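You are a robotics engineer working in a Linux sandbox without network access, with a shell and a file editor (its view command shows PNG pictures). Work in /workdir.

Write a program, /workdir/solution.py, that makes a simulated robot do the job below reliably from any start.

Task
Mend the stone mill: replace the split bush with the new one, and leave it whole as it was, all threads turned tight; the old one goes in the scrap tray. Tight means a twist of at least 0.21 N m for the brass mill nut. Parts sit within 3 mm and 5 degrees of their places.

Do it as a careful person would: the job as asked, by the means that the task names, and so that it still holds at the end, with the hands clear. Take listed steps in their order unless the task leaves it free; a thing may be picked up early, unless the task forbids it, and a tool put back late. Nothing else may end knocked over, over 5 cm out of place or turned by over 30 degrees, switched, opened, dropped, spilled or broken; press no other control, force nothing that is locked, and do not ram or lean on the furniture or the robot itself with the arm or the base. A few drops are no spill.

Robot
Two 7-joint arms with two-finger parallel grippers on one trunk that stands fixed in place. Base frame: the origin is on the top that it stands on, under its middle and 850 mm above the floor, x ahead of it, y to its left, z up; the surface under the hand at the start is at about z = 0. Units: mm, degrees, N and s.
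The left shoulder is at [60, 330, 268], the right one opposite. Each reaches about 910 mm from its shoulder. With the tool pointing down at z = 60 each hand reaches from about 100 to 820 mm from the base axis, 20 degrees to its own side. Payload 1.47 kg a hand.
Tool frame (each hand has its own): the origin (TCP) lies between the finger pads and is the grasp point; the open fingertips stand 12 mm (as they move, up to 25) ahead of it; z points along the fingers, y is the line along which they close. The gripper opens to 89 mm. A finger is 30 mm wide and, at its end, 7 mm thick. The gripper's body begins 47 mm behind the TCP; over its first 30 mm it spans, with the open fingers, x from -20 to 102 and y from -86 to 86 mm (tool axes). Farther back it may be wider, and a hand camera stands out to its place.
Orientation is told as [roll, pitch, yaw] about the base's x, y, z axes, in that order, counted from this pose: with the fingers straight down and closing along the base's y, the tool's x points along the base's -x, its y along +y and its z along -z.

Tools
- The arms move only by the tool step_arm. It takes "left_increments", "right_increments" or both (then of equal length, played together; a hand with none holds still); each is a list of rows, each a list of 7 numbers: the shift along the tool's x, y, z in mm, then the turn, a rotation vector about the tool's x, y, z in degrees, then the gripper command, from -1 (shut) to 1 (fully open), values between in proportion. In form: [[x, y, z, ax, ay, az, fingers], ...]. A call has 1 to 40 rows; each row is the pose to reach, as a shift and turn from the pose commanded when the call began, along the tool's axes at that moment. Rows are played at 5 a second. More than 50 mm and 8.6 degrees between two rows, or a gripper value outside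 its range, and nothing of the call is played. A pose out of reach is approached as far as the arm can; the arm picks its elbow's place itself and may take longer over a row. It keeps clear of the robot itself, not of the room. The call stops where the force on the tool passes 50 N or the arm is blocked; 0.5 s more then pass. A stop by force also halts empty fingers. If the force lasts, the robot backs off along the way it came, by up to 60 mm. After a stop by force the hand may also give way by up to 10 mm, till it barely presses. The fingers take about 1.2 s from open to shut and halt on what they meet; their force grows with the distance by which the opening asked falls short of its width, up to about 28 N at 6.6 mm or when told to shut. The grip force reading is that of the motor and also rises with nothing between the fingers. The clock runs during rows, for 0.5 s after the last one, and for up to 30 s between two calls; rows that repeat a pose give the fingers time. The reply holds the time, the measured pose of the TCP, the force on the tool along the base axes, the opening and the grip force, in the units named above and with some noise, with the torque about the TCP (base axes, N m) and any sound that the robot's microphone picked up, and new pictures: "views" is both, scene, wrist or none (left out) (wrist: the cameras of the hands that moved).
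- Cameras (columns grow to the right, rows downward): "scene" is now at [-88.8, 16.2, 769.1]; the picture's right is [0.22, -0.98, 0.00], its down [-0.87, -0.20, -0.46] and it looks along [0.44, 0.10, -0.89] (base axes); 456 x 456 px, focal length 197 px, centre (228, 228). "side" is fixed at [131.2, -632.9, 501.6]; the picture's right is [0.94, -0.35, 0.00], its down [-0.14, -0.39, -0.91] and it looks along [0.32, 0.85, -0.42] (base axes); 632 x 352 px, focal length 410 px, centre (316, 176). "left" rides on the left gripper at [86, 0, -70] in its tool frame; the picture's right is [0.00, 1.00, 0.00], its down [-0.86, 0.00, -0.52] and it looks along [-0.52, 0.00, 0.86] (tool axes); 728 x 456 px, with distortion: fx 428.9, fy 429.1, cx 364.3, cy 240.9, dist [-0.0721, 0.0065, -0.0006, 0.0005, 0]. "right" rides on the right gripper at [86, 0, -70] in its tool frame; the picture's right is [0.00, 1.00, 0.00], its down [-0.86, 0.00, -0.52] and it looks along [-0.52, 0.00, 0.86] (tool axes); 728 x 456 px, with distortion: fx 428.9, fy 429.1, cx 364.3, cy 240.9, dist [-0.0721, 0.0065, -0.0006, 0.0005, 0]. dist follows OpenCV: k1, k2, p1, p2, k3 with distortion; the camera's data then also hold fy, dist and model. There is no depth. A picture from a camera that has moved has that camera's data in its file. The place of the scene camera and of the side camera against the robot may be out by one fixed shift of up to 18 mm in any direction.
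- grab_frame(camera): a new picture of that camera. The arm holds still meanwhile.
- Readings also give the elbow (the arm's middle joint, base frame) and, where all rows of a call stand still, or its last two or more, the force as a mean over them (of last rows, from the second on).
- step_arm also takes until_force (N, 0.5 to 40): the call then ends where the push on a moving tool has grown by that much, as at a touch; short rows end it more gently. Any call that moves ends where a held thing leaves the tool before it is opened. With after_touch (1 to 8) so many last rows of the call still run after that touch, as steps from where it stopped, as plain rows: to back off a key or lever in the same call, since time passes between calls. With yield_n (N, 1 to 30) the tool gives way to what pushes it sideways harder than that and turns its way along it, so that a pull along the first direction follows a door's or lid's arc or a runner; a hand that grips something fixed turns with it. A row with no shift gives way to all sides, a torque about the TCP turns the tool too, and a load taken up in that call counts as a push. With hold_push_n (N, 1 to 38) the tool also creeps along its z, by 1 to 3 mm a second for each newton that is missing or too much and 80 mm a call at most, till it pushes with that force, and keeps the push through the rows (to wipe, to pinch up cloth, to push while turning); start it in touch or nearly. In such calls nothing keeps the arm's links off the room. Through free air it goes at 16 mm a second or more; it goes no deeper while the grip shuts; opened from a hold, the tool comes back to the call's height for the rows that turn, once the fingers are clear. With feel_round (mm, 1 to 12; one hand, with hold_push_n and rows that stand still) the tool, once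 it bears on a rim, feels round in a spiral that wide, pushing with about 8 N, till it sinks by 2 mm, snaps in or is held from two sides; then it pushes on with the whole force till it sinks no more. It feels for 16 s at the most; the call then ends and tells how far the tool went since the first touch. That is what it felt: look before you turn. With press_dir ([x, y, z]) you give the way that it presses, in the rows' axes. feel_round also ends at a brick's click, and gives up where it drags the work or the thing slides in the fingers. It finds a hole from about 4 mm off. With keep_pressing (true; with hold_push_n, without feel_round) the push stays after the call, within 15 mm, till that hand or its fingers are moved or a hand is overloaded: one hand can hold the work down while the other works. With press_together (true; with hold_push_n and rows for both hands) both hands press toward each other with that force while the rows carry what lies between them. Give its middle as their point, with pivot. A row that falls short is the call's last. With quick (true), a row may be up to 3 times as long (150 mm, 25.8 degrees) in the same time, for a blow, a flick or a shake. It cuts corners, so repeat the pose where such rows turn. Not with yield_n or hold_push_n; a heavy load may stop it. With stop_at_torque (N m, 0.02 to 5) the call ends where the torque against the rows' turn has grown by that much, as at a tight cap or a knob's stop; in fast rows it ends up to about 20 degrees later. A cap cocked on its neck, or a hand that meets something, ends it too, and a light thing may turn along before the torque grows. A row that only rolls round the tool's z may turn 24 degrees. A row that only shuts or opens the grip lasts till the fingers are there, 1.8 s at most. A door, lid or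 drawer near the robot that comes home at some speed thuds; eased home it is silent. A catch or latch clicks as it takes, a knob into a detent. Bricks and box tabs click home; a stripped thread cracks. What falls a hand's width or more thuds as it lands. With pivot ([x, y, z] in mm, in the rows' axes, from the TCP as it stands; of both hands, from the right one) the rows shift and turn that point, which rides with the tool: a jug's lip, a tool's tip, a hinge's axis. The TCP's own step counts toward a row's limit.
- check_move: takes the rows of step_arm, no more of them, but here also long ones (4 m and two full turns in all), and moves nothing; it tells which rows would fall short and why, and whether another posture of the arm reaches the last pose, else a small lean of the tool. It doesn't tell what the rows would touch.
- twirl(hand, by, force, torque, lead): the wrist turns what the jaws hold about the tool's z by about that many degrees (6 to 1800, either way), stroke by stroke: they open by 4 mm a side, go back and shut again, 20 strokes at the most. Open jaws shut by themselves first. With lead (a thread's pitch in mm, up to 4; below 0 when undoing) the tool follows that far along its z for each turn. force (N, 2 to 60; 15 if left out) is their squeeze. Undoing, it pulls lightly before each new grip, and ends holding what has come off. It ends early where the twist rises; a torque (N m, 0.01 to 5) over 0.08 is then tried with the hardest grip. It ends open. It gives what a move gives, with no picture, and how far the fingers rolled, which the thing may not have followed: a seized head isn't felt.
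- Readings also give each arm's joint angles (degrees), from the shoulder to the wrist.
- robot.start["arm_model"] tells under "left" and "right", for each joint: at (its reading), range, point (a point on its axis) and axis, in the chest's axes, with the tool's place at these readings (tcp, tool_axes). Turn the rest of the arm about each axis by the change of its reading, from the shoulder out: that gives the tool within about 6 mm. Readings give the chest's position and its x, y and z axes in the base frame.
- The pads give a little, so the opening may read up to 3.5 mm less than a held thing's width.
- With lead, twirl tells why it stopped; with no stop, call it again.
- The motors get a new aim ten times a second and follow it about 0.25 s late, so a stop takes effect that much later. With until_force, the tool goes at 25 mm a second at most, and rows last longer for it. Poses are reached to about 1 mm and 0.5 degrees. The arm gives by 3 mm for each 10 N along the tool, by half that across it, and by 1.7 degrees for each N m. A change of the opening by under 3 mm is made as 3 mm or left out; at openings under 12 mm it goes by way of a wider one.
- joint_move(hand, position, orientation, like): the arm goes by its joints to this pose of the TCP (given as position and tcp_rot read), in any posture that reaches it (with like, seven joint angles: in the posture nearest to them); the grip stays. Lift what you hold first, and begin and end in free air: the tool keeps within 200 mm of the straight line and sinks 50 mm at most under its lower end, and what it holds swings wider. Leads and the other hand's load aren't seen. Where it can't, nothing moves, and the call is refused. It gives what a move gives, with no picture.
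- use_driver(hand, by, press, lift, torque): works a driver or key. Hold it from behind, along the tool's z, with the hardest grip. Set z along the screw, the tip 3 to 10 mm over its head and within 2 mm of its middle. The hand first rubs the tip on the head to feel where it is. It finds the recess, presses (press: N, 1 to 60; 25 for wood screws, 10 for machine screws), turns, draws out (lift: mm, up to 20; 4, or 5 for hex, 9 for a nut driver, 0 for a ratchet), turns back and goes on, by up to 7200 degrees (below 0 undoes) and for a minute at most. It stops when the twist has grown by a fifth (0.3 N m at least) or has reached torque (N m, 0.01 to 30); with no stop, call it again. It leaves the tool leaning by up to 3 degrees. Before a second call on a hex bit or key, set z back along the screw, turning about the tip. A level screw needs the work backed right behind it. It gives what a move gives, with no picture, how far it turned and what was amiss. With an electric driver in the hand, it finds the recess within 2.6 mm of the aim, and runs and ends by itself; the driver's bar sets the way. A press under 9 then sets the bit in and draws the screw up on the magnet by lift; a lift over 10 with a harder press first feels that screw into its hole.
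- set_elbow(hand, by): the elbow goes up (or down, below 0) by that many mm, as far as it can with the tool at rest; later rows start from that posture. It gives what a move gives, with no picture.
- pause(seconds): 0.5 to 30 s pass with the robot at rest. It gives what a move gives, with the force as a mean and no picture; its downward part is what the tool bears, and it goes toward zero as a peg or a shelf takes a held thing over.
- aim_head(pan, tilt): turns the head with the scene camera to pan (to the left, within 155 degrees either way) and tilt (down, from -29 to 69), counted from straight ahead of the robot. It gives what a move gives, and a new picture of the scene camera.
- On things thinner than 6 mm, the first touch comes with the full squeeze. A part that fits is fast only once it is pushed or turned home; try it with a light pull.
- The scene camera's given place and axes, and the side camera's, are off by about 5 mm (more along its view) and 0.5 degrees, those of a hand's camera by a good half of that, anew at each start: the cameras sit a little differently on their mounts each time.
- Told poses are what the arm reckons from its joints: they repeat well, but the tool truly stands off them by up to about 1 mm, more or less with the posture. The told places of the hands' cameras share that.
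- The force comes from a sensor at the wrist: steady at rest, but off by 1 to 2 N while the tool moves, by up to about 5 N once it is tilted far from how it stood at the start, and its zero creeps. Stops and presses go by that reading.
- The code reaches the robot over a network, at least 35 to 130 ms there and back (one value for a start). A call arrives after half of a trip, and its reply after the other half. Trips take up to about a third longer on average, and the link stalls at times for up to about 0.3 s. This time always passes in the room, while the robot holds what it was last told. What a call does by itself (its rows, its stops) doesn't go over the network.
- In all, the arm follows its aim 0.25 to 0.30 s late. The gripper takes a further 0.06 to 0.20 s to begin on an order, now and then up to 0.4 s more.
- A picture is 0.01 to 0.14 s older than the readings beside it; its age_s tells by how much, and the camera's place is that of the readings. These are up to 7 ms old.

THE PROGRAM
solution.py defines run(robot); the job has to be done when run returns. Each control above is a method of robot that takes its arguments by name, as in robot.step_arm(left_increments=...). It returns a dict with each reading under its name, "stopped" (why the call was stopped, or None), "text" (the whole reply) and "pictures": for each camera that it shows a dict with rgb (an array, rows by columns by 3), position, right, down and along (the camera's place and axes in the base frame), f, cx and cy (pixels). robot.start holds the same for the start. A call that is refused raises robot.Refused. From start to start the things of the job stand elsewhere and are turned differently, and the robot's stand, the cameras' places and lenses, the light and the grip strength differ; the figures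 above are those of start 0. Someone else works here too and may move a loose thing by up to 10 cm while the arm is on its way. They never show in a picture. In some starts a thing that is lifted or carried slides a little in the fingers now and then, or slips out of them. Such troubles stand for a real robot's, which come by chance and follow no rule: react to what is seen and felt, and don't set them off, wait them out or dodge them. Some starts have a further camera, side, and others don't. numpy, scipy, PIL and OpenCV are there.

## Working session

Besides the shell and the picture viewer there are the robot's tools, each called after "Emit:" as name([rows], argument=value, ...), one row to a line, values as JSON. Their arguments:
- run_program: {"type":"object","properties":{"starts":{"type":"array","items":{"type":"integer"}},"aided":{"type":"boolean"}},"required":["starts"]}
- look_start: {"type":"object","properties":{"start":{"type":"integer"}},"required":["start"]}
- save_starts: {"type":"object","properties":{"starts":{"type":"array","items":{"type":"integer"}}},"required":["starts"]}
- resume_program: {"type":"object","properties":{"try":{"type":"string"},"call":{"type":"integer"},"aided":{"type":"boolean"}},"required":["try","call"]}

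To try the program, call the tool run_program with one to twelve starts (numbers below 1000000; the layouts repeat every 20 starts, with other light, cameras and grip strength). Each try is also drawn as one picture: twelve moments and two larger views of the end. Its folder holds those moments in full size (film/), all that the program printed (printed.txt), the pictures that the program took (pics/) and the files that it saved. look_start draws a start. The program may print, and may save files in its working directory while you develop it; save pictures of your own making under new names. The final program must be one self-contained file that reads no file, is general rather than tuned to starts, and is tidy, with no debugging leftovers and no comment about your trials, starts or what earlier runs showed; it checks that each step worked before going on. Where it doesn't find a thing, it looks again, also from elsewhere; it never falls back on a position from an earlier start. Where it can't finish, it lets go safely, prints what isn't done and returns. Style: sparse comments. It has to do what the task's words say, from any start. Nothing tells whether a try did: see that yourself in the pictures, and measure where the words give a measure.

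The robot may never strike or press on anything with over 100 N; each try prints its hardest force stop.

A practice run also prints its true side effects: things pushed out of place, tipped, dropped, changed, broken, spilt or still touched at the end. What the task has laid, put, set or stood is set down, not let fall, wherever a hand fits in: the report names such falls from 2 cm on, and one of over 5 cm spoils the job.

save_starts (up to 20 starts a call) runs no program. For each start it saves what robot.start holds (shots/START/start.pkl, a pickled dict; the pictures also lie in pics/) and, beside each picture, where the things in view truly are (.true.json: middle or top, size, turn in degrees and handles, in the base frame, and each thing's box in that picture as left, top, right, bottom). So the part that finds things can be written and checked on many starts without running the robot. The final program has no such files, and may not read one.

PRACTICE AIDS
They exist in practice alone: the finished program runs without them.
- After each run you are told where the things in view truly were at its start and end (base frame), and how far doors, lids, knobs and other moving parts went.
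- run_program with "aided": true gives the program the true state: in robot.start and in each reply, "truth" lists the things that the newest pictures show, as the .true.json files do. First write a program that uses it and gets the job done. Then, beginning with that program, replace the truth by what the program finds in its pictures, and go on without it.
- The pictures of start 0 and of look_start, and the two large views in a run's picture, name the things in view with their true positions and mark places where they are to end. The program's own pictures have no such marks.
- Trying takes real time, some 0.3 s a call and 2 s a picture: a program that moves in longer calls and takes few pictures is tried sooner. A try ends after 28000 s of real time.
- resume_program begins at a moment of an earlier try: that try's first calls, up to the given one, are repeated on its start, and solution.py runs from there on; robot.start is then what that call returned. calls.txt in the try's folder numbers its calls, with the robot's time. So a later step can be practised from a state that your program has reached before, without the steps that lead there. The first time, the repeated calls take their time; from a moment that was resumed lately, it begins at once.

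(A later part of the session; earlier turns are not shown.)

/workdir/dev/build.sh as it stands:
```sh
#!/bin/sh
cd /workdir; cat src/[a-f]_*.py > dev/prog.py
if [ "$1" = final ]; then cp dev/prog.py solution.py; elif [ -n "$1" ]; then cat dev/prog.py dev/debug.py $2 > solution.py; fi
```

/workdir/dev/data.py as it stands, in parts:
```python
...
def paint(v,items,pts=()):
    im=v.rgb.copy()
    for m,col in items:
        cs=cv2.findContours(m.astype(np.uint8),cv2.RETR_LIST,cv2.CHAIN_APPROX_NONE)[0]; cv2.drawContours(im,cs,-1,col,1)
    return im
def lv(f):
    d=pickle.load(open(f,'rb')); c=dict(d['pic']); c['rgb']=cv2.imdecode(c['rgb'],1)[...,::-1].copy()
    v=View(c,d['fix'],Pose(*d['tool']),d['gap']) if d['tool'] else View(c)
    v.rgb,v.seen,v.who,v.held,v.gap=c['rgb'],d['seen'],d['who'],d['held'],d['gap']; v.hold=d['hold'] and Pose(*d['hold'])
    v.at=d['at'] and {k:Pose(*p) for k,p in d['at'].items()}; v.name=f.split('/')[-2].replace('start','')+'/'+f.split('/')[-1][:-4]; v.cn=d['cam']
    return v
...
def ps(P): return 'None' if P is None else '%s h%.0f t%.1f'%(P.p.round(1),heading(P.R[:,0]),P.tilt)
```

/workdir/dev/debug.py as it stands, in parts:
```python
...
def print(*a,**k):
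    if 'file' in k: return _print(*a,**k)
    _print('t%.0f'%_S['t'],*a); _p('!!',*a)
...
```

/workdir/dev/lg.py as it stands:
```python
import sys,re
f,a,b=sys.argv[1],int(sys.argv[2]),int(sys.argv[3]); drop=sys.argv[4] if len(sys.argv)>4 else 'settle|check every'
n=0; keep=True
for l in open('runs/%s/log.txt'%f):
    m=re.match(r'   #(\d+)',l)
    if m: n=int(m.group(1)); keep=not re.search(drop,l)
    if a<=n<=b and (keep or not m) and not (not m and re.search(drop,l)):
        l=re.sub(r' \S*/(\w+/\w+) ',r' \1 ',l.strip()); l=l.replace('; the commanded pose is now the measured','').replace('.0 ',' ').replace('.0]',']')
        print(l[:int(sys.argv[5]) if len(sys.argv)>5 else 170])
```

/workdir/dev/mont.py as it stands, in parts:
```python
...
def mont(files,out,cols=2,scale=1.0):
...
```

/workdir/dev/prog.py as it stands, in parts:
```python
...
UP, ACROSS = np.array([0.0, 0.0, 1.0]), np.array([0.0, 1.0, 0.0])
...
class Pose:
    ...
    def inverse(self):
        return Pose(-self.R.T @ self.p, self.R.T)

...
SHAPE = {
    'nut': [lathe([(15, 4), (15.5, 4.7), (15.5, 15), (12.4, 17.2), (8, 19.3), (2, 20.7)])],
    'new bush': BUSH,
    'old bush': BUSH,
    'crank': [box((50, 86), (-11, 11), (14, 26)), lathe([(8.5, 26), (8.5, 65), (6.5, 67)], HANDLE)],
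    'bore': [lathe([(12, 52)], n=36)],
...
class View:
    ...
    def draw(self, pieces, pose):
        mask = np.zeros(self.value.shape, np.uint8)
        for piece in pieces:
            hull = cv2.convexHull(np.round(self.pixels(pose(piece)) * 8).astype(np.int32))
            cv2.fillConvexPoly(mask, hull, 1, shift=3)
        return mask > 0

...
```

```bash
cd /workdir && cat dev/data.py dev/pk.py dev/h1.py; python3 dev/lg.py 010_start14 118 130 'XXX' 260; echo; python3 dev/lg.py 010_start19 172 215 'settle|check every' 200
```

```text
import sys,glob,pickle,numpy as np,cv2
sys.path.insert(0,'/workdir/src'); sys.path.insert(0,'/workdir/dev')
from prog import *
from pk import mont
def load(f,fix=np.zeros(6)):
    d,p,R,seen,gap=pickle.load(open(f,'rb')); (cn,c),=d['pictures'].items()
    v=View(c,fix,Pose(p,R),gap) if cn in('left','right') else View(c)
    v.cn,v.seen,v.rgb,v.name=cn,seen,c['rgb'],f.split('/')[-1][:-4]; return v
def paint(v,items,pts=()):
    im=v.rgb.copy()
    for m,col in items:
        cs=cv2.findContours(m.astype(np.uint8),cv2.RETR_LIST,cv2.CHAIN_APPROX_NONE)[0]; cv2.drawContours(im,cs,-1,col,1)
    return im
def lv(f):
    d=pickle.load(open(f,'rb')); c=dict(d['pic']); c['rgb']=cv2.imdecode(c['rgb'],1)[...,::-1].copy()
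    v=View(c,d['fix'],Pose(*d['tool']),d['gap']) if d['tool'] else View(c)
    v.rgb,v.seen,v.who,v.held,v.gap=c['rgb'],d['seen'],d['who'],d['held'],d['gap']; v.hold=d['hold'] and Pose(*d['hold'])
    v.at=d['at'] and {k:Pose(*p) for k,p in d['at'].items()}; v.name=f.split('/')[-2].replace('start','')+'/'+f.split('/')[-1][:-4]; v.cn=d['cam']
    return v
def meta(f): return pickle.load(open(f,'rb'))
def ps(P): return 'None' if P is None else '%s h%.0f t%.1f'%(P.p.round(1),heading(P.R[:,0]),P.tilt)
import sys,pickle
from PIL import Image, ImageDraw
def mont(items,out,cols=3,scale=1.0):
    ims=[Image.fromarray(a) for n,a in items]
    w=int(max(i.width for i in ims)*scale);h=int(max(i.height for i in ims)*scale)
    im=Image.new('RGB',(w*cols,h*((len(ims)+cols-1)//cols)))
    for k,(i,(n,a)) in enumerate(zip(ims,items)):
        i=i.resize((int(i.width*scale),int(i.height*scale)),Image.LANCZOS)
        ImageDraw.Draw(i).text((3,3),n,fill=(255,0,255))
        im.paste(i,(w*(k%cols),h*(k//cols)))
    im.save(out)
def cam(f): return list(pickle.load(open(f,'rb'))[0]['pictures'].values())[0]
if __name__=='__main__':
    mont([(f,cam(f)['rgb']) for f in sys.argv[4:]],sys.argv[1],int(sys.argv[2]),float(sys.argv[3]))
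from data import *
items=[]
for run in sys.argv[1:]:
  for f in sorted(glob.glob('runs/%s/v*.pkl'%run)):
    if meta(f)['held']:
        v=lv(f); P=v.tool*v.hold; k=v.held
        g=(255*(v.rgb/255.)**.6).astype(np.uint8); v.rgb=g
        it=[(v.draw(SHAPE[x],P),(0,255,0)) for x in (('crank','bore') if k=='stone' else (k,))]
        im=paint(v,it); items.append((v.name+' '+v.who.split('/')[-2],im[:,244:484]))
mont(items,'v1.png',len(items)//len(sys.argv[1:]),0.62)
#118 t194 r unscrew/roll  [286.8 108 152] [0 0.1 16.8] F [2.3 -0.2 -0.2] Tz 0 gap 30 q3,7 15 -132
TRUE nut [286 108 134] yaw 153 tilt 0 foot 124.0
#119 t195 r unscrew/nut_holds  [286.7 108.1 154] [0 0.2 16.6] F [1.3 -0.1 -1.4] Tz 0 gap 30 q3,7 15 -132
TRUE nut [286 108 136] yaw 152 tilt 0 foot 126.0
#120 t197 r unscrew/nut_holds  [286.5 108.7 156.5] [0 0.3 16.5] F [0.1 -0.1 -0.8] Tz 0 gap 30 q3,7 15 -132
TRUE nut [286 108 138] yaw 152 tilt 0 foot 128.0
#121 t198 r lift/follow  [286.5 108.4 159.5] [0 0.2 16.5] F [-0.2 0 -0.8] Tz 0 gap 30 q3,7 15 -132
TRUE nut [286 108 141] yaw 152 tilt 0 foot 131.0
#122 t200 r lift/follow until=12 [286.2 108.9 178.3] [0 0.2 16.6] F [-0.2 -0.1 -1.1] Tz 0 gap 30 q3,7 15 -132
TRUE nut [285 108 160] yaw 152 tilt 0 foot 150.0
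#123 check every row is in reach
#124 t204 r travel/follow  [247.2 169.7 172.9] [-0.1 0.1 -28.7] F [0.2 0 -1.2] Tz 0.01 gap 30 q3,7 15 -79
TRUE nut [247 170 154] yaw 107 tilt 0 foot 144.0
!! Trying again: the right hand fell short
#125 check right hand would fall short: row 1, 2, 3, 4 (row 1: the arm would meet the other arm; short by 15 mm and 7.0
#126 check right hand would fall short: row 1, 2, 3 (row 1: the arm would meet the other arm; short by 106 mm and 1 d
#127 check right hand would fall short: row 1, 2, 3 (row 1: the arm would meet the other arm; short by 52 mm and 34 d
#128 check right hand would fall short: row 1, 2 (row 1: the arm would meet the other arm; short by 115 mm and 30 deg
#129 check every row is in reach
#130 t212 r travel/follow  [197.8 -8.1 58.1] [0.1 0 14.7] F [0 0 -0.9] Tz 0 gap 30 q3,7 16 -129
TRUE nut [197 -8 40] yaw 151 tilt 0 foot 30.0

#172 PIC v025 right scrap_old_bush/set_down/release/look
> spot_in old bush [236.5 -197.4 12] h58 t0.0
> see old bush True [236.5 -197.4 12] h58 t0.0
== STEP ['fit the new bush'] left 172
#173 t280 r perch/follow  [235.7 -198.1 430] [-0.2 0.3 -150.1] F [0.3 0.7 0] Tz 0 gap 41.5 q3,7 1 6
#174 t284 r rest/perch  [330.7 -599.7 430.3] [-0.2 -0.1 135.2] F [0 0.4 0] Tz 0 gap 41.5 q3,7 -2 0
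#175 t286 l take_over/perch  [244.6 194.1 429.5] [-0.1 -0.2 143.5] F [-0.1 0.3 0] Tz 0 gap 84.7 q3,7 -0 0
#176 check left hand would fall short: row 1, 2, 3, 4 (row 1: the arm would meet the robot's body; short by 45 mm and 3
#177 check left hand would fall short: row 2, 3, 4, 5 (row 2: the arm would meet the robot's body; short by 19 mm and 4
#178 check left hand would fall short: row 1, 2, 3, 4 (row 1: the arm would meet the robot's body; short by 42 mm and 3
#179 check left hand would fall short: row 3, 4, 5, 6 (row 3: the arm would meet the robot's body; short by 78 mm and 2
#180 check left hand would fall short: row 2, 3, 4, 5 (row 2: the arm would meet the robot's body; short by 80 mm and 1
#181 check left hand would fall short: row 3, 4, 5, 6, 7 (row 3: the arm would meet the robot's body; short by 6 mm and
#182 check left hand would fall short: row 3, 4, 5, 6 (row 3: the arm would meet the robot's body; short by 81 mm and 3
#183 check left hand would fall short: row 3, 4 (row 3: joint 2, 4 at its end (1 is at the shoulder); short by 10 mm an
#184 check left hand would fall short: row 1, 2, 3, 4 (row 1: the arm would meet the robot's body; short by 73 mm and 5
#185 check left hand would fall short: row 4, 5 (row 4: the arm would meet the robot's body; short by 48 mm and 0 deg
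#186 check left hand would fall short: row 3, 4 (row 3: the arm would meet the robot's body; short by 49 mm and 0 deg
#187 check left hand would fall short: row 2, 3, 4, 5 (row 2: the arm would meet the robot's body; short by 54 mm and 1
#188 check left hand would fall short: row 3, 4, 5, 6 (row 3: the arm would meet the robot's body; short by 78 mm and 2
#189 check left hand would fall short: row 2, 3, 4, 5 (row 2: the arm would meet the robot's body; short by 70 mm and 1
#190 check left hand would fall short: row 1, 2, 3, 4 (row 1: the arm would meet the robot's body; short by 65 mm and 6
#191 check left hand would fall short: row 3, 4, 5, 6, 7 (row 3: the arm would meet the robot's body; short by 14 mm an
#192 check left hand would fall short: row 3, 4, 5, 6 (row 3: the arm would meet the robot's body; short by 76 mm and 2
#193 check left hand would fall short: row 2, 3, 4, 5 (row 2: the arm would meet the robot's body; short by 89 mm and 2
#194 check left hand would fall short: row 3, 4, 5, 6 (row 3: the arm would meet the robot's body; short by 97 mm and 3
#195 check left hand would fall short: row 4, 6, 7 (row 4: the arm would meet the robot's body; short by 7 mm and 4 d
> grasp left new bush [170.2 313.6 55.4] h-16 t160 lean 20
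#198 t291 l approach/open  [244.5 193.9 429.7] [-0.1 0 143.7] F [-0.4 0 0.1] Tz 0.01 gap 41.5 q3,7 -0 0
#199 t294 l travel/follow  [188 308.2 107.3] [0.2 -19.8 164] F [-0.1 -0.1 -0.7] Tz 0 gap 41.5 q3,7 -12 4
#200 PIC v026 left slide_on/over_spindle/pick/approach/look
> spot_in new bush [166.3 314.6 8] h0 t0.0
> see new bush True [166.3 314.6 8] h0 t0.0
#201 t297 l grip/follow until=5 [169.5 313.6 55.3] [-0.3 -20.2 164.6] F [-0.1 -0.2 -0.5] Tz -0.01 gap 41.5 q3,7 -13 4
#202 t299 l shut_on/shut  [169.7 313.5 55.4] [-0.3 -20.1 164.6] F [-0.4 -0.1 0] Tz 0 gap 21.2 q3,7 -13 4
TRUE new [166 314 36] yaw -90 tilt 0 foot 8.0
#203 t300 l lift/follow  [170.3 314 58.6] [-0.3 -20.2 164.6] F [-0.1 -0.1 -0.9] Tz 0 gap 21.2 q3,7 -14 5
TRUE new [167 315 39] yaw -90 tilt 0 foot 11.0
#204 t302 l lift/follow until=12 [169.5 313.5 77.4] [-0.3 -20.1 164.6] F [-0.3 -0.2 -0.9] Tz -0.01 gap 21.2 q3,7 -13 5
TRUE new [166 315 58] yaw -90 tilt 0 foot 30.0
#206 t304 l travel/follow  [182.9 261.8 86.9] [0.1 -19.3 156.1] F [-0.2 -0.3 -0.9] Tz 0 gap 0 q3,7 -8 7 stopped in row 6 (left hand): the held thing left the tool one
TRUE new [168 276 36] yaw -89 tilt 0 foot 8.0
SLID new [-5 -7.1 34.8] tilt 0
!! Trying again: the new bush slipped out of the fingers
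#207 t305 l recover/open  [182.7 261.9 86.9] [0.1 -19.3 156.1] F [-0.2 -0.2 -0.7] Tz -0.01 gap 29.9 q3,7 -8 7
#208 t307 l recover/follow  [199.6 254.6 138.9] [0.1 -19.3 156.1] F [-0.3 -0.2 -0.9] Tz -0.02 gap 29.9 q3,7 -7 7
#209 t308 l search/open  [199.5 254.6 138.7] [0.1 -19.3 156.1] F [-0.2 -0.1 -0.7] Tz 0 gap 85.3 q3,7 -7 7
#211 t310 l travel/follow  [215.3 243.7 240.3] [-0.3 -0.1 151] F [-0.4 0.2 -0.3] Tz 0.01 gap 85.3 q3,7 -3 4
#212 PIC v027 left slide_on/seated/locate/search/look
> triangulate new bush None
#214 t315 l travel/follow  [157.5 231.6 239.5] [-0.1 0.2 54] F [-0.5 0.2 -0.1] Tz 0.01 gap 85.3 q3,7 2 -83
#215 PIC v028 left slide_on/seated/locate/search/look
> triangulate new bush [167.8 274.3 7.1] h-5 t0.5
> levelled [167.9 274.1 8] h-5 t0.0
```

```bash
cd /workdir && dev/build.sh && cat > dev/t17.py <<'E'
from data import *
items=[]
for f in ['runs/010_start17/v030.pkl','runs/010_start17/v031.pkl','runs/010_start17/v032.pkl','runs/010_start17/v035.pkl']:
    v=lv(f); P=v.tool*v.hold; k=v.held
    print(f,v.seen['new'],ps(P), v.tool.inverse()(np.array(v.seen['new'][0],float)).round(1), v.hold(28*UP).round(1))
    g=(255*(v.rgb/255.)**.6).astype(np.uint8); v.rgb=g
    im=paint(v,[(v.draw(SHAPE[k],P),(0,255,0))]); items.append((v.name,im[100:456,244:484]))
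mont(items,'v1.png',4,1.5)
E
python3 dev/t17.py
```

```text
runs/010_start17/v030.pkl ([258.0, -29.0, 156.0], -128.0, 13, 123.0) [266.3 -43.9 149.1] h-33 t0.2 [-17.3  -0.3  41. ] [-0.2 -0.  20. ]
runs/010_start17/v031.pkl ([259.0, -29.0, 170.0], -128.0, 13, 137.0) [267.3 -44.  150.1] h-33 t0.4 [-17.5  -0.3  41.2] [-0.2 -0.  33. ]
runs/010_start17/v032.pkl ([333.0, -165.0, 48.0], -82.0, 2, 20.0) [ 346.4 -168.4   25.4] h12 t0.3 [-14.    0.1  38.3] [-0.2 -0.  33. ]
runs/010_start17/v035.pkl ([268.0, -45.0, 175.0], -82.0, 1, 147.0) [267.8 -44.9 150. ] h17 t0.4 [ 1.  -0.2 23.1] [ 0.7 -0.  20.1]
```

View /workdir/v1.png

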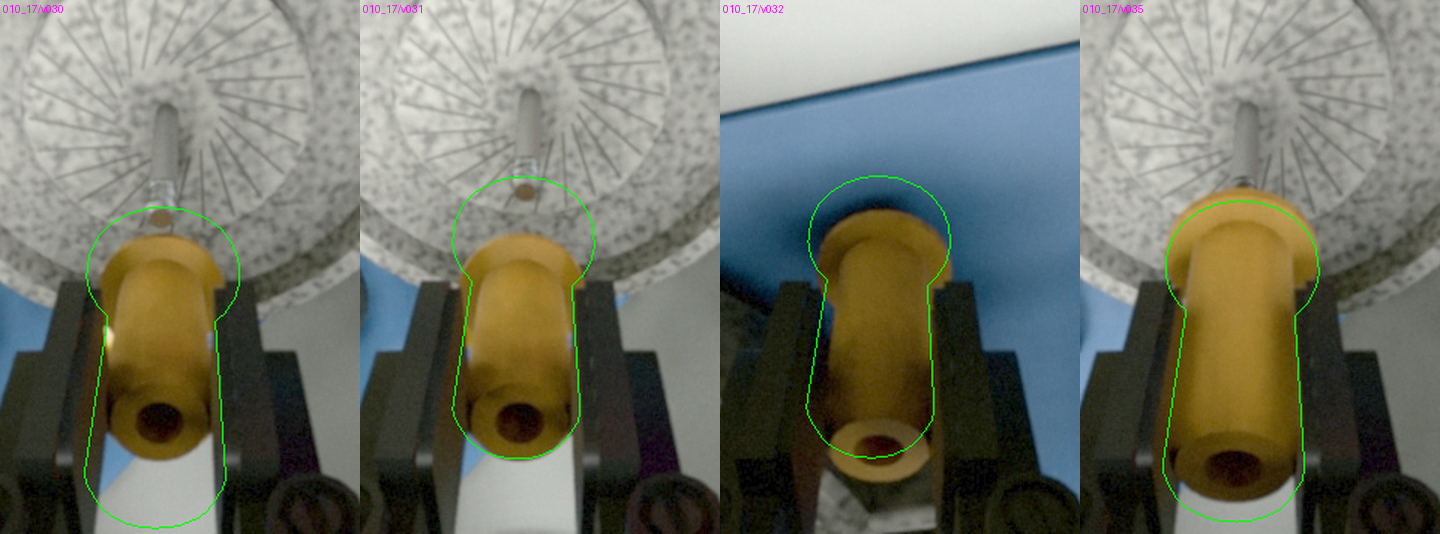

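```bash
cd /workdir && python3 dev/lg.py 010_start17 138 152 'settle|check every' 190; echo; python3 dev/lg.py 010_start17 243 263 'check every' 190
```

```text
#138 t212 r grip/follow until=5 [266.8 -43.2 119.8] [-0.3 0.3 -92.6] F [-0.3 -0.2 0.1] Tz 0 gap 70.4 q3,7 5 -35
#139 t214 r shut_on/shut  [267.1 -43.2 120.1] [0 0.3 -92.7] F [2.4 0 0.2] Tz -0.01 gap 48.1 q3,7 5 -35
#140 t215 r lift/follow  [266.7 -44 120.5] [0 0.3 -92.7] F [0.7 0.6 -6.6] Tz 0.01 gap 48.1 q3,7 5 -35
TRUE stone [267 -25 94] yaw -93 tilt 0 foot 60.0
TRUE old [267 -44 88] yaw -93 tilt 0 foot 60.0
#141 t219 r lift/follow until=12 [267.7 -42.3 212.9] [-0.1 0.1 -92.7] F [-0.3 0 -6.7] Tz 0 gap 48.1 q3,7 3 -34
TRUE stone [268 -24 184] yaw -93 tilt 3 foot 147.0
TRUE old [267 -44 88] yaw -90 tilt 0 foot 60.0
SLID stone [-0.6 0.1 2.3] tilt 3
#143 t226 r travel/follow  [325.6 134.4 89.9] [-0.1 0.1 -92.7] F [-0.2 -0.1 -6.6] Tz 0 gap 48.1 q3,7 8 -25
TRUE stone [326 152 57] yaw -93 tilt 7 foot 16.0
SLID stone [-0.7 0.1 4] tilt 7
#144 PIC v021 right clear_away/put_aside/carry/look_past_load/look
> slid_hold stone seen [-8.7 0 63.9] h-0 t170.7 believed [-0.8 0 60.1] h-0 t179.7
#146 t228 r travel/follow  [326.4 130.9 94.1] [-0.2 9.4 -92.6] F [-0.3 0.1 -6.5] Tz 0 gap 48.1 q3,7 10 -31
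TRUE stone [327 153 64] yaw -93 tilt 1 foot 29.0
#147 PIC v022 right clear_away/put_aside/carry/look_past_load/look
> slid_hold stone seen None believed [-8.7 0 63.9] h-0 t170.7
#148 t230 r set_down/follow until=7.5 [326.4 132.3 81.2] [0.3 9.3 -92.6] F [-0.3 0 -6.6] Tz 0 gap 48.1 q3,7 10 -30
TRUE stone [327 155 51] yaw -93 tilt 1 foot 16.0
#149 t232 r set_down/follow until=6 [325.9 132.2 71.4] [0.2 9.3 -92.6] F [-0.1 -0.3 -5] Tz 0.01 gap 48.1 q3,7 10 -30 stopped in row 8 (right hand): the force on the tool changed by as much a
TRUE stone [327 154 41] yaw -93 tilt 0 foot 8.0
#150 t233 r release/open  [326 132.3 71.4] [0.2 9.3 -92.5] F [-0.2 -0.3 0.2] Tz -0.01 gap 69.7 q3,7 10 -31
#151 t235 r release/follow  [325.1 123.5 125.9] [0.2 9.3 -92.5] F [-0.1 -0.3 -0.1] Tz 0 gap 69.7 q3,7 11 -32
#152 PIC v023 right clear_away/put_aside/set_down/release/look
> spot_in stone [324.8 134.9 8] h87 t0.0
> see stone True [324.8 134.9 8] h87 t0.0
== STEP ['put the split bush in the scrap tray'] right 152

#243 t420 r approach/open  [259.3 -193.5 429.7] [0 -0.2 -145.7] F [-0.2 0 -0.1] Tz 0 gap 69.9 q3,7 1 -0
#244 t424 r travel/follow  [324.3 136 123.7] [0 0 -93.2] F [-0.3 0 -0.1] Tz 0 gap 69.9 q3,7 15 -22
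#245 PIC v037 right slide_on/over_spindle/pick/approach/look
> spot_in stone [325.2 134.5 8] h87 t0.0
> see stone True [325.2 134.5 8] h87 t0.0
#246 t425 r settle/follow  [325.5 134.7 123.8] [0 0 -93.2] F [-0.4 0 -0.1] Tz 0 gap 69.9 q3,7 15 -22
#247 t428 r grip/follow until=5 [324.5 135.1 67.7] [0 0 -93.2] F [-0.3 0 0] Tz 0 gap 69.9 q3,7 14 -20
#248 t429 r settle/follow  [325.7 135.1 68.1] [0 0 -93.2] F [-0.3 0.1 0.1] Tz 0 gap 69.9 q3,7 14 -20
#249 t430 r settle/follow  [325.4 134 67.9] [0 0 -93.2] F [-0.4 0.1 0.1] Tz 0 gap 69.9 q3,7 14 -20
#250 t432 r settle/follow  [325.4 134.1 67.9] [0 0 -93.2] F [-0.5 0 0.2] Tz 0.01 gap 69.9 q3,7 14 -20
#251 t434 r shut_on/shut  [324.6 134.1 67.9] [0.1 0 -93.3] F [1.6 -0.1 0] Tz -0.01 gap 48.1 q3,7 14 -20
TRUE stone [325 154 41] yaw -93 tilt 0 foot 8.0
#252 t435 r lift/follow  [324.9 133.5 68.1] [0 -0.2 -93.3] F [-0.4 0.1 -6.3] Tz 0 gap 48.1 q3,7 14 -20
TRUE stone [326 153 41] yaw -93 tilt 0 foot 8.0
#253 t436 r lift/follow until=12 [324.9 134.3 92.8] [0 0.3 -93.4] F [-0.5 -0.1 -6.9] Tz 0 gap 48.1 q3,7 15 -21
TRUE stone [326 154 66] yaw -93 tilt 0 foot 32.0
#255 t442 r travel/follow  [265.4 -43.6 209.4] [0 -0.1 -92.8] F [-0.3 0.1 -6.7] Tz 0 gap 48.1 q3,7 10 -36
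TRUE stone [266 -25 179] yaw -93 tilt 5 foot 140.0
SLID stone [-1 -0.3 3.3] tilt 5
#256 PIC v038 right slide_on/over_spindle/carry/look_past_load/look
> slid_hold stone seen None believed [0.5 0 59.9] h-0 t180.0
> rim_centre [265.47 -43.35]
#257 t443 r settle/follow  [265.5 -43.4 198.3] [0 -0.1 -92.8] F [-0.4 -0.1 -6.8] Tz 0 gap 48.1 q3,7 10 -36
TRUE stone [266 -24 168] yaw -93 tilt 5 foot 129.0
#258 t444 r settle/follow  [265.7 -44.3 192.3] [0 -0.1 -92.8] F [-0.4 0 -6.5] Tz 0 gap 48.1 q3,7 10 -36
TRUE stone [266 -25 162] yaw -93 tilt 5 foot 123.0
#259 t445 r settle/follow  [265.6 -43.3 192.2] [0.1 -0.1 -92.8] F [-0.5 -0.1 -6.6] Tz 0 gap 48.1 q3,7 10 -36
TRUE stone [266 -24 162] yaw -93 tilt 5 foot 123.0
#260 t451 r slide_on/follow until=7.5 [265.6 -43.5 122.2] [0 -0.1 -92.8] F [-0.6 -0.4 -5.5] Tz 0.01 gap 48.1 q3,7 11 -36 stopped in row 26 (right hand): the force on the tool changed by as m
TRUE new [265 -42 88] yaw -87 tilt 0 foot 60.0
TRUE stone [266 -24 93] yaw -93 tilt 1 foot 60.0
#261 t452 r release/open  [265.6 -43.1 122.5] [0.1 0.1 -92.8] F [-0.5 -0.1 0.1] Tz 0 gap 69.7 q3,7 11 -36
TRUE stone [266 -24 93] yaw -93 tilt 0 foot 60.0
#262 t454 r release/follow  [265.2 -43.3 177.8] [0.1 0.1 -92.8] F [-0.3 0 -0.1] Tz 0 gap 69.7 q3,7 11 -36
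#263 PIC v039 right slide_on/release/look
> rim_centre [265.41 -43.19]
> see stone True [265.4 -43.2 60] h88 t0.0
== STEP ['screw the nut on tight'] right 263
```

```bash
cd /workdir && grep -H "SLID" runs/00[4-9]*/log.txt runs/010*/log.txt | awk '{$1=$1};1' | cut -c1-110; grep -l "left the tool" runs/*/log.txt runs/*/printed.txt
```

```text
runs/007_start10/log.txt: SLID stone [-2.1 -2.0 52.3] tilt 0
runs/007_start6/log.txt: SLID nut [0.4 2.2 0.2] tilt 0
runs/007_start9/log.txt: SLID new [-8.7 0.1 12.3] tilt 26
runs/007_start9/log.txt: SLID new [-1.8 -0.0 -1.4] tilt 32
runs/007_start9/log.txt: SLID new [-2.6 -0.4 -4.9] tilt 56
runs/010_start14/log.txt: SLID stone [-0.3 -0.6 3.3] tilt 5
runs/010_start17/log.txt: SLID stone [-0.6 0.1 2.3] tilt 3
runs/010_start17/log.txt: SLID stone [-0.7 0.1 4.0] tilt 7
runs/010_start17/log.txt: SLID old [0.2 -0.1 -3.2] tilt 0
runs/010_start17/log.txt: SLID new [-15.7 0.1 20.3] tilt 13
runs/010_start17/log.txt: SLID new [4.2 1.0 -2.1] tilt 1
runs/010_start17/log.txt: SLID new [0.0 -0.6 3.3] tilt 1
runs/010_start17/log.txt: SLID stone [-1.0 -0.3 3.3] tilt 5
runs/010_start18/log.txt: SLID stone [-0.5 0.3 4.1] tilt 5
runs/010_start18/log.txt: SLID old [-0.9 0.5 -8.0] tilt 1
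runs/010_start18/log.txt: SLID new [0.8 -0.2 3.3] tilt 0
runs/010_start19/log.txt: SLID new [-5.0 -7.1 34.8] tilt 0
runs/010_start9/log.txt: SLID nut [0.5 -2.2 -0.4] tilt 1
runs/010_start9/log.txt: SLID nut [1.6 1.7 -0.8] tilt 0
runs/007_start10/log.txt
runs/010_start19/log.txt
runs/005_start19/printed.txt
```

```bash
cd /workdir && for s in 9 10 12 13 14 15 16 17 18 19; do f=runs/010_start$s/log.txt; echo "== $s: $(grep 'TRUE bed' $f | sed -n '1p;$p' | awk '{$1=$1};1' | cut -c6-40| tr '\n' ' ') $(grep 'TRUE stone' $f | sed -n '1p;$p' | awk '{$1=$1};1' | cut -c6-42 | tr '\n' ' ')"; done; python3 dev/lg.py 010_start19 338 362 'settle' 150 | grep -v "^#" ; tail -5 runs/010_start19/printed.txt; tail -3 runs/010_start19/calls.txt
```

```text
== 9: bed [318 81 68] yaw -91.0 tilt 0 fo bed [317 82 68] yaw -90.0 tilt 0 fo  stone [318 117 93] yaw -91.0 tilt 0 f stone [318 117 93] yaw -90.0 tilt 0 f 
== 10: bed [260 -10 68] yaw -88.0 tilt 0 f bed [262 -9 68] yaw -88.0 tilt 0 fo  stone [259 25 93] yaw -88.0 tilt 0 fo stone [261 27 93] yaw -88.0 tilt 0 fo 
== 12: bed [261 -168 68] yaw -92.0 tilt 0  bed [262 -167 68] yaw -92.0 tilt 0   stone [263 -132 93] yaw -92.0 tilt 0  stone [264 -131 93] yaw -92.0 tilt 0  
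== 13: bed [350 -18 68] yaw -91.0 tilt 0 f bed [348 -18 68] yaw -91.0 tilt 0 f  stone [350 17 93] yaw -91.0 tilt 0 fo stone [348 18 93] yaw -91.0 tilt 0 fo 
== 14: bed [287 90 68] yaw -89.0 tilt 0 fo bed [286 91 68] yaw -89.0 tilt 0 fo  stone [287 126 93] yaw -89.0 tilt 0 f stone [285 127 93] yaw -89.0 tilt 0 f 
== 15: bed [280 16 68] yaw -90.0 tilt 0 fo bed [280 15 68] yaw -90.0 tilt 0 fo  stone [280 52 93] yaw -90.0 tilt 0 fo stone [280 51 93] yaw -89.0 tilt 0 fo 
== 16: bed [268 -84 68] yaw -97.0 tilt 0 f bed [269 -84 68] yaw -97.0 tilt 0 f  stone [272 -48 93] yaw -97.0 tilt 0 f stone [275 -48 93] yaw -96.0 tilt 0 f 
== 17: bed [267 -60 68] yaw -93.0 tilt 0 f bed [265 -60 68] yaw -93.0 tilt 0 f  stone [269 -25 93] yaw -93.0 tilt 0 f stone [266 -24 93] yaw -93.0 tilt 0 f 
== 18: bed [255 1 68] yaw -89.0 tilt 0 foo bed [255 -1 68] yaw -89.0 tilt 0 fo  stone [255 36 93] yaw -89.0 tilt 0 fo stone [255 35 93] yaw -89.0 tilt 0 fo 
== 19: bed [240 27 68] yaw -91.0 tilt 0 fo bed [239 27 68] yaw -91.0 tilt 0 fo  stone [241 63 93] yaw -91.0 tilt 0 fo stone [239 63 93] yaw -91.0 tilt 0 fo 
TRUE nut [239 44 126] yaw -46 tilt 0 foot 116.0
TRUE nut [239 44 126] yaw -174 tilt 0 foot 116.0
TRUE old [237 -197 40] yaw -128 tilt 0 foot 12.0
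TRUE nut [239 44 126] yaw -176 tilt 0 foot 116.0
TRUE nut [239 44 126] yaw -178 tilt 0 foot 116.0
TRUE nut [239 44 126] yaw -179 tilt 0 foot 116.0
TRUE nut [239 44 126] yaw -180 tilt 0 foot 116.0
TRUE nut [239 44 126] yaw 179 tilt 0 foot 116.0
TRUE nut [239 44 126] yaw 178 tilt 0 foot 116.0
TRUE nut [239 44 126] yaw 177 tilt 0 foot 116.0
> tighten True undone 166
TRUE new [239 44 88] yaw -127 tilt 0 foot 60.0
> rim_centre [238.86 43.43]
!! The mill is mended.
!! real 1717 calls 362 pics 37
t304 Trying again: the new bush slipped out of the fingers
t558 The mill is mended.
t558 real 1717 calls 362 pics 37
360 552.9 s grab_frame
361 555.2 s step_arm
362 558.5 s joint_move
```

View /workdir/runs/010_start17/film.png

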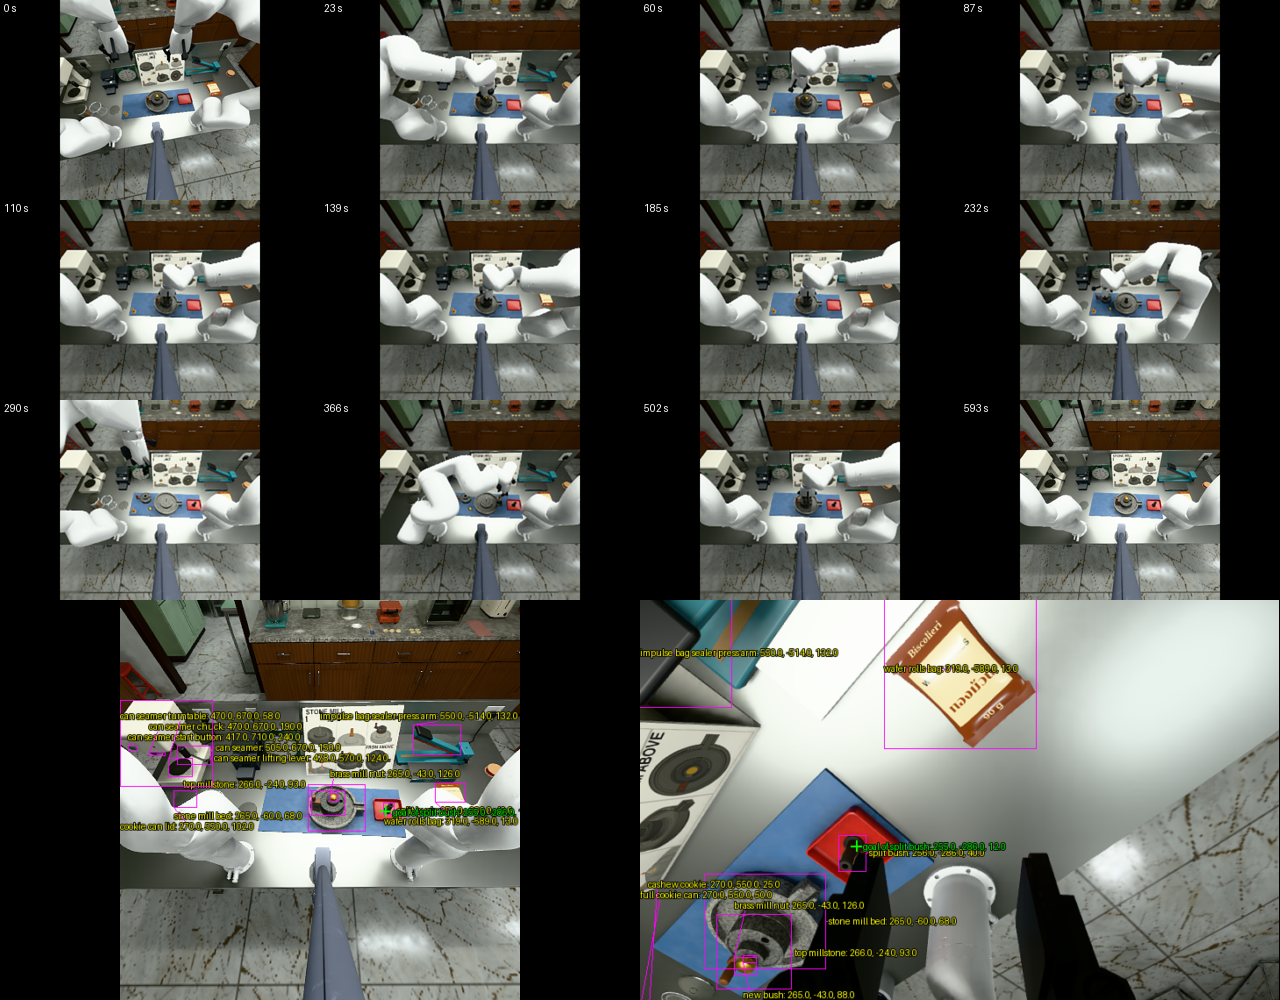

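```bash
cd /workdir && grep -B9 -A3 "left the tool" runs/007_start10/log.txt | cut -c1-200; echo; grep -B5 -A2 "left the tool" runs/005_start19/printed.txt | cut -c1-260; echo; grep -B6 -A1 -m1 "SLID" runs/007_start9/log.txt | cut -c1-200; cat dev/mock.py
```

```text
   #126 t218 r pick/grip/settle/follow  [261.4 6.8 175.5] [0.1 0.1 -88.2] F [-0.8 0.3 -0.5] Tz 0.0 gap 70.0 q7 -44 
   #127 t219 r pick/grip/settle/follow  [261.5 7.3 175.0] [0.1 0.1 -88.2] F [-0.4 0.3 -0.4] Tz 0.0 gap 70.0 q7 -44 
   #128 t222 r clear_away/pick/grip/follow until=5 [261.6 7.3 120.0] [0.0 0.0 -87.9] F [-0.8 0.2 -0.5] Tz 0.01 gap 70.0 q7 -39 
   #129 t224 r clear_away/pick/grip/shut  [261.1 7.5 120.0] [-0.2 -0.1 -87.8] F [-3.5 0.0 0.8] Tz 0.0 gap 48.0 q7 -39 
   #130 PIC v021 right take_off_stone/clear_away/pick/note_hold/look
  > seen_hold stone seen None believed [-0.1 0.0 60.0] h0 t179.9
   #131 t226 r clear_away/pick/lift/follow  [261.5 6.6 120.4] [-0.3 -0.2 -87.8] F [-1.5 0.6 -7.3] Tz 0.0 gap 48.0 q7 -40 
        TRUE stone [261 25 94] yaw -88.0 tilt 0 foot 60.0
        TRUE old [261 7 88] yaw -88.0 tilt 1 foot 60.0
   #132 t228 r clear_away/pick/lift/follow until=12 [261.3 8.5 171.6] [0.0 0.1 -87.8] F [-0.8 0.3 -0.2] Tz 0.01 gap 37.5 q7 -43 stopped in row 10 (right hand): the held thing left the tool; the comman
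        TRUE stone [259 25 93] yaw -87.0 tilt 0 foot 60.0
        TRUE old [260 7 88] yaw -85.0 tilt 0 foot 60.0
        SLID stone [-2.1 -2.0 52.3] tilt 0

      TRUE brass mill nut [241.0, 45.0, 136.0] -178.0 0
r go [242.0, 45.4, 166.2] err [1.  1.4 1.2] [0.3, 0.0, -15.0] F [ 0.   0.3 -1. ] T [-0.05  0.    0.  ] gap 28.7 27.9 q [  21   -8   42  134    7   52 -106] t 153.2 
      TRUE brass mill nut [242.0, 45.0, 149.0] -178.0 0
r go [241.3, 45.2, 166.0] err [0.3 1.2 1. ] [-0.1, 0.2, -100.2] F [-0.3  0.3 -0.6] T [-0.05 -0.04  0.  ] gap 28.7 28.0 q [ 10  -9  53 134  10  52 -23] t 156.1 
      TRUE brass mill nut [241.0, 45.0, 149.0] 96.0 1
r go [288.0, -33.7, 165.5] err [0. 0. 0.] [-0.4, 0.0, -175.0] F [0.2 0.3 0.1] T [-0.04  0.03  0.  ] gap 0.0 14.4 q [ -1 -22  52 142  22  54  30] t 158.6 heard: thud | stopped in row 11 (right hand): the held thing left the tool; the commanded pose is now the m
      TRUE brass mill nut [274.0, -18.0, 48.0] 14.0 0
r go [316.8, -82.4, 48.1] err [-0.  -0.1  0.1] [-0.3, -0.1, -174.9] F [-0.1  0.5  0. ] T [-0.07 -0.02  0.01] gap 0.0 22.6 q [-13   0  57 152   2  28  38] t 160.6 
--
r go [274.3, -17.7, 80.2] err [0.3 0.3 0.2] [-0.2, 0.2, 140.0] F [ 0.2  0.7 -0.1] T [-0.1  0.   0. ] gap 48.7 0.1 q [  8  -3  48 147   4  35  93] t 277.1 
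r go [277.7, -15.9, 78.3] err [0. 0. 0.] [2.0, 1.0, 139.6] F [0.8 0.3 0.6] T [-0.04  0.08  0.  ] gap 48.7 1.0 q [  6   0  49 144  -2  38  97] t 278.5 stops so far: 1, the hardest at 71 N | stopped in row 4 (right hand): the force on the tool passed its limit a
      TRUE new bush [241.0, 45.0, 88.0] -76.0 0
r grip [277.9, -13.2, 82.0] err [0.2 2.7 3.7] [0.4, 0.7, 139.6] F [-0.7 -0.9 12.2] T [-0.06  0.07  0.  ] gap 0.0 23.0 q [  6  -2  49 145   1  36  96] t 280.3 stops so far: 1, the hardest at 71 N
      TRUE brass mill nut [277.0, -14.0, 48.0] 12.0 0
r go [274.9, -16.0, 107.2] err [0. 0. 0.] [0.6, 0.8, 139.7] F [0.3 0.  0.6] T [0.   0.04 0.  ] gap 0.0 19.7 q [  8  -8  48 144   8  42  90] t 281.3 stops so far: 1, the hardest at 71 N | stopped in row 3 (right hand): the held thing left the tool; the comman
r go [240.3, 43.8, 170.5] err [-0.7 -0.2  0.5] [0.0, 0.0, -129.9] F [-0.4  0.3 -0.2] T [-0.05 -0.05  0.  ] gap 0.0 20.3 q [ 21  -8  42 134   7  53   9] t 284.4 stops so far: 1, the hardest at 71 N
      TRUE brass mill nut [276.0, -11.0, 48.0] 12.0 0

        TRUE new [241 370 50] yaw -97.0 tilt 0 foot 22.0
   #173 check every row is in reach
   #174 t298 l slide_on/over_spindle/travel/follow  [318.3 101.2 186.9] [0.1 -0.6 166.3] F [-2.3 0.9 -1.1] Tz -0.01 gap 20.5 q7 44 
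        TRUE new [312 102 155] yaw -124.0 tilt 26 foot 120.0
        TRUE stone [301 273 41] yaw -61.0 tilt 0 foot 8.0
        TRUE nut [369 236 18] yaw -62.0 tilt 0 foot 8.0
        SLID new [-8.7 0.1 12.3] tilt 26
   #175 PIC v030 left fit_new_bush/slide_on/over_spindle/look
import sys,time,pickle; sys.path.insert(0,'/workdir/dev')
import prog; from prog import *
class R:
    class Refused(Exception): pass
    def __init__(s):
        s.start=pickle.load(open('/workdir/shots/0/start.pkl','rb')); s.d=dict(s.start); s.n=0; s.w=22
    def pose(s,h): return Pose(s.d[h+'_position'],Rotation.from_euler('xyz',s.d[h+'_tcp_rot'],degrees=True).as_matrix()@np.diag([-1,1,-1]))
    def put(s,h,P):
        s.d[h+'_position']=P.p; s.d[h+'_tcp_rot']=Rotation.from_matrix(P.R@np.diag([-1,1,-1])).as_euler('xyz',degrees=True)
        a=getattr(job,h); q=[0]*7; q[6]=a.wrist_at(P)*-a.side; s.d[h+'_joint angles']=q
    def check_move(s,**k): s.n+=1; assert len(list(k.values())[0])<=40; return {'text':'every row is in reach'}
    def joint_move(s,hand,position,orientation,like): s.d[hand+'_position']=position; s.d[hand+'_tcp_rot']=orientation; s.put(hand,s.pose(hand)); return s.d
    def step_arm(s,**k):
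        h='left' if 'left_increments' in k else 'right'; rows=np.array(k[h+'_increments']); P0=s.pose(h); a=getattr(job,h); s.d['stopped']=None
        for r in rows:
            P=P0*Pose(r[:3],spun(r[3:6]))
            if 'until_force' in k and a.held and P.p[2]<P0.p[2] and (P*a.hold)(part_points(a.held))[:,2].min()<8+4*(a.held=='nut' and (P*a.hold).tilt<20): s.d['stopped']='touch'; break
        s.put(h,P); s.d[h+'_finger_gap']=s.w if r[6]==-1 else (r[6]+1)*44.4; return s.d
robot=R(); job=Job(robot); job.bench=b=Bench(Pose([280,30,8],turn(UP,90))); job.stone_axes=b.board.R
b.at['tray']=b.board*Pose([-243,0,0]); b.at['new bush']=b.board*Pose([270,80,0])
Arm.look=lambda s:type('V',(),{'hide':lambda *a:None})(); prog.slid_hold=lambda *a:None; Handling.see=lambda *a:True
job.rest(job.left); job.rest(job.right)
_rel=Handling.release
def rel(s,arm,pose): print('   put',arm.held,pose.p.round(),'tilt',round(pose.tilt),'lean',round(Pose(pose.p,-arm.tool.R).tilt)); _rel(s,arm,pose)
Handling.release=rel
_g=Handling.note_hold
def nh(s,arm,name): _g(s,arm,name); print('   took',name,'rel lean',round(lean_of(arm.hold)),'slant',round(Pose([0,0,0],-arm.tool.R).tilt),'hold',arm.hold(GRIP[name][2]*UP).round(1),'wrist',round(arm.wrist))
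Handling.note_hold=nh
def lying(name,along,across,h,tilt,z): 
    A=turn(UP,h)@turn(ACROSS,tilt); return Pose(b.board([along,across,z])-A@[0,0,MIDDLE[name]],A)
if __name__!="__main__": cases=[]
else: cases=[('new bush',job.left,b.at['new bush']),('new bush',job.left,lying('new bush',200,0,30,96,13.9)),('new bush',job.left,lying('new bush',150,60,200,96,13.9)),
 ('new bush',job.left,lying('new bush',72,30,160,96,44)),('old bush',job.right,lying('old bush',-160,85,100,96,13.9)),
 ('nut',job.right,lying('nut',-160,85,100,90,15)),('nut',job.right,lying('nut',-160,85,100,180,10.7)),('nut',job.right,lying('nut',-70,0,0,0,40)),('nut',job.right,lying('nut',-70,0,0,90,45))]
for name,arm,pose in cases:
    keep=dict(b.at); b.at[name]=pose; robot.w=GRIP[name][0]; t=time.time(); robot.n=0; print(name,pose.p.round(),round(pose.tilt))
    if name!='nut': b.at['stone']=b.board*Pose([-180,-60,0])if name=='new bush' else b.board*Pose([180,-50,0]); b.at.pop('nut')
    if name=='new bush': b.at.pop('old bush')
    try:
        job.take_over(arm); place=b.at['tray'].at_height(12) if name=='old bush' else job.seat(name)
        job.pick(arm,name,place); tool,_=job.carry(arm,[place],45); print('   final tilt',round(arm.load.tilt),'lean',round(Pose([0,0,0],-arm.tool.R).tilt))
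    except Mishap as e: print('   MISHAP',e)
    print('   %.1f s, %d checks'%(time.time()-t,robot.n)); arm.open(60); b.at=keep; job.mislaid.clear()
```

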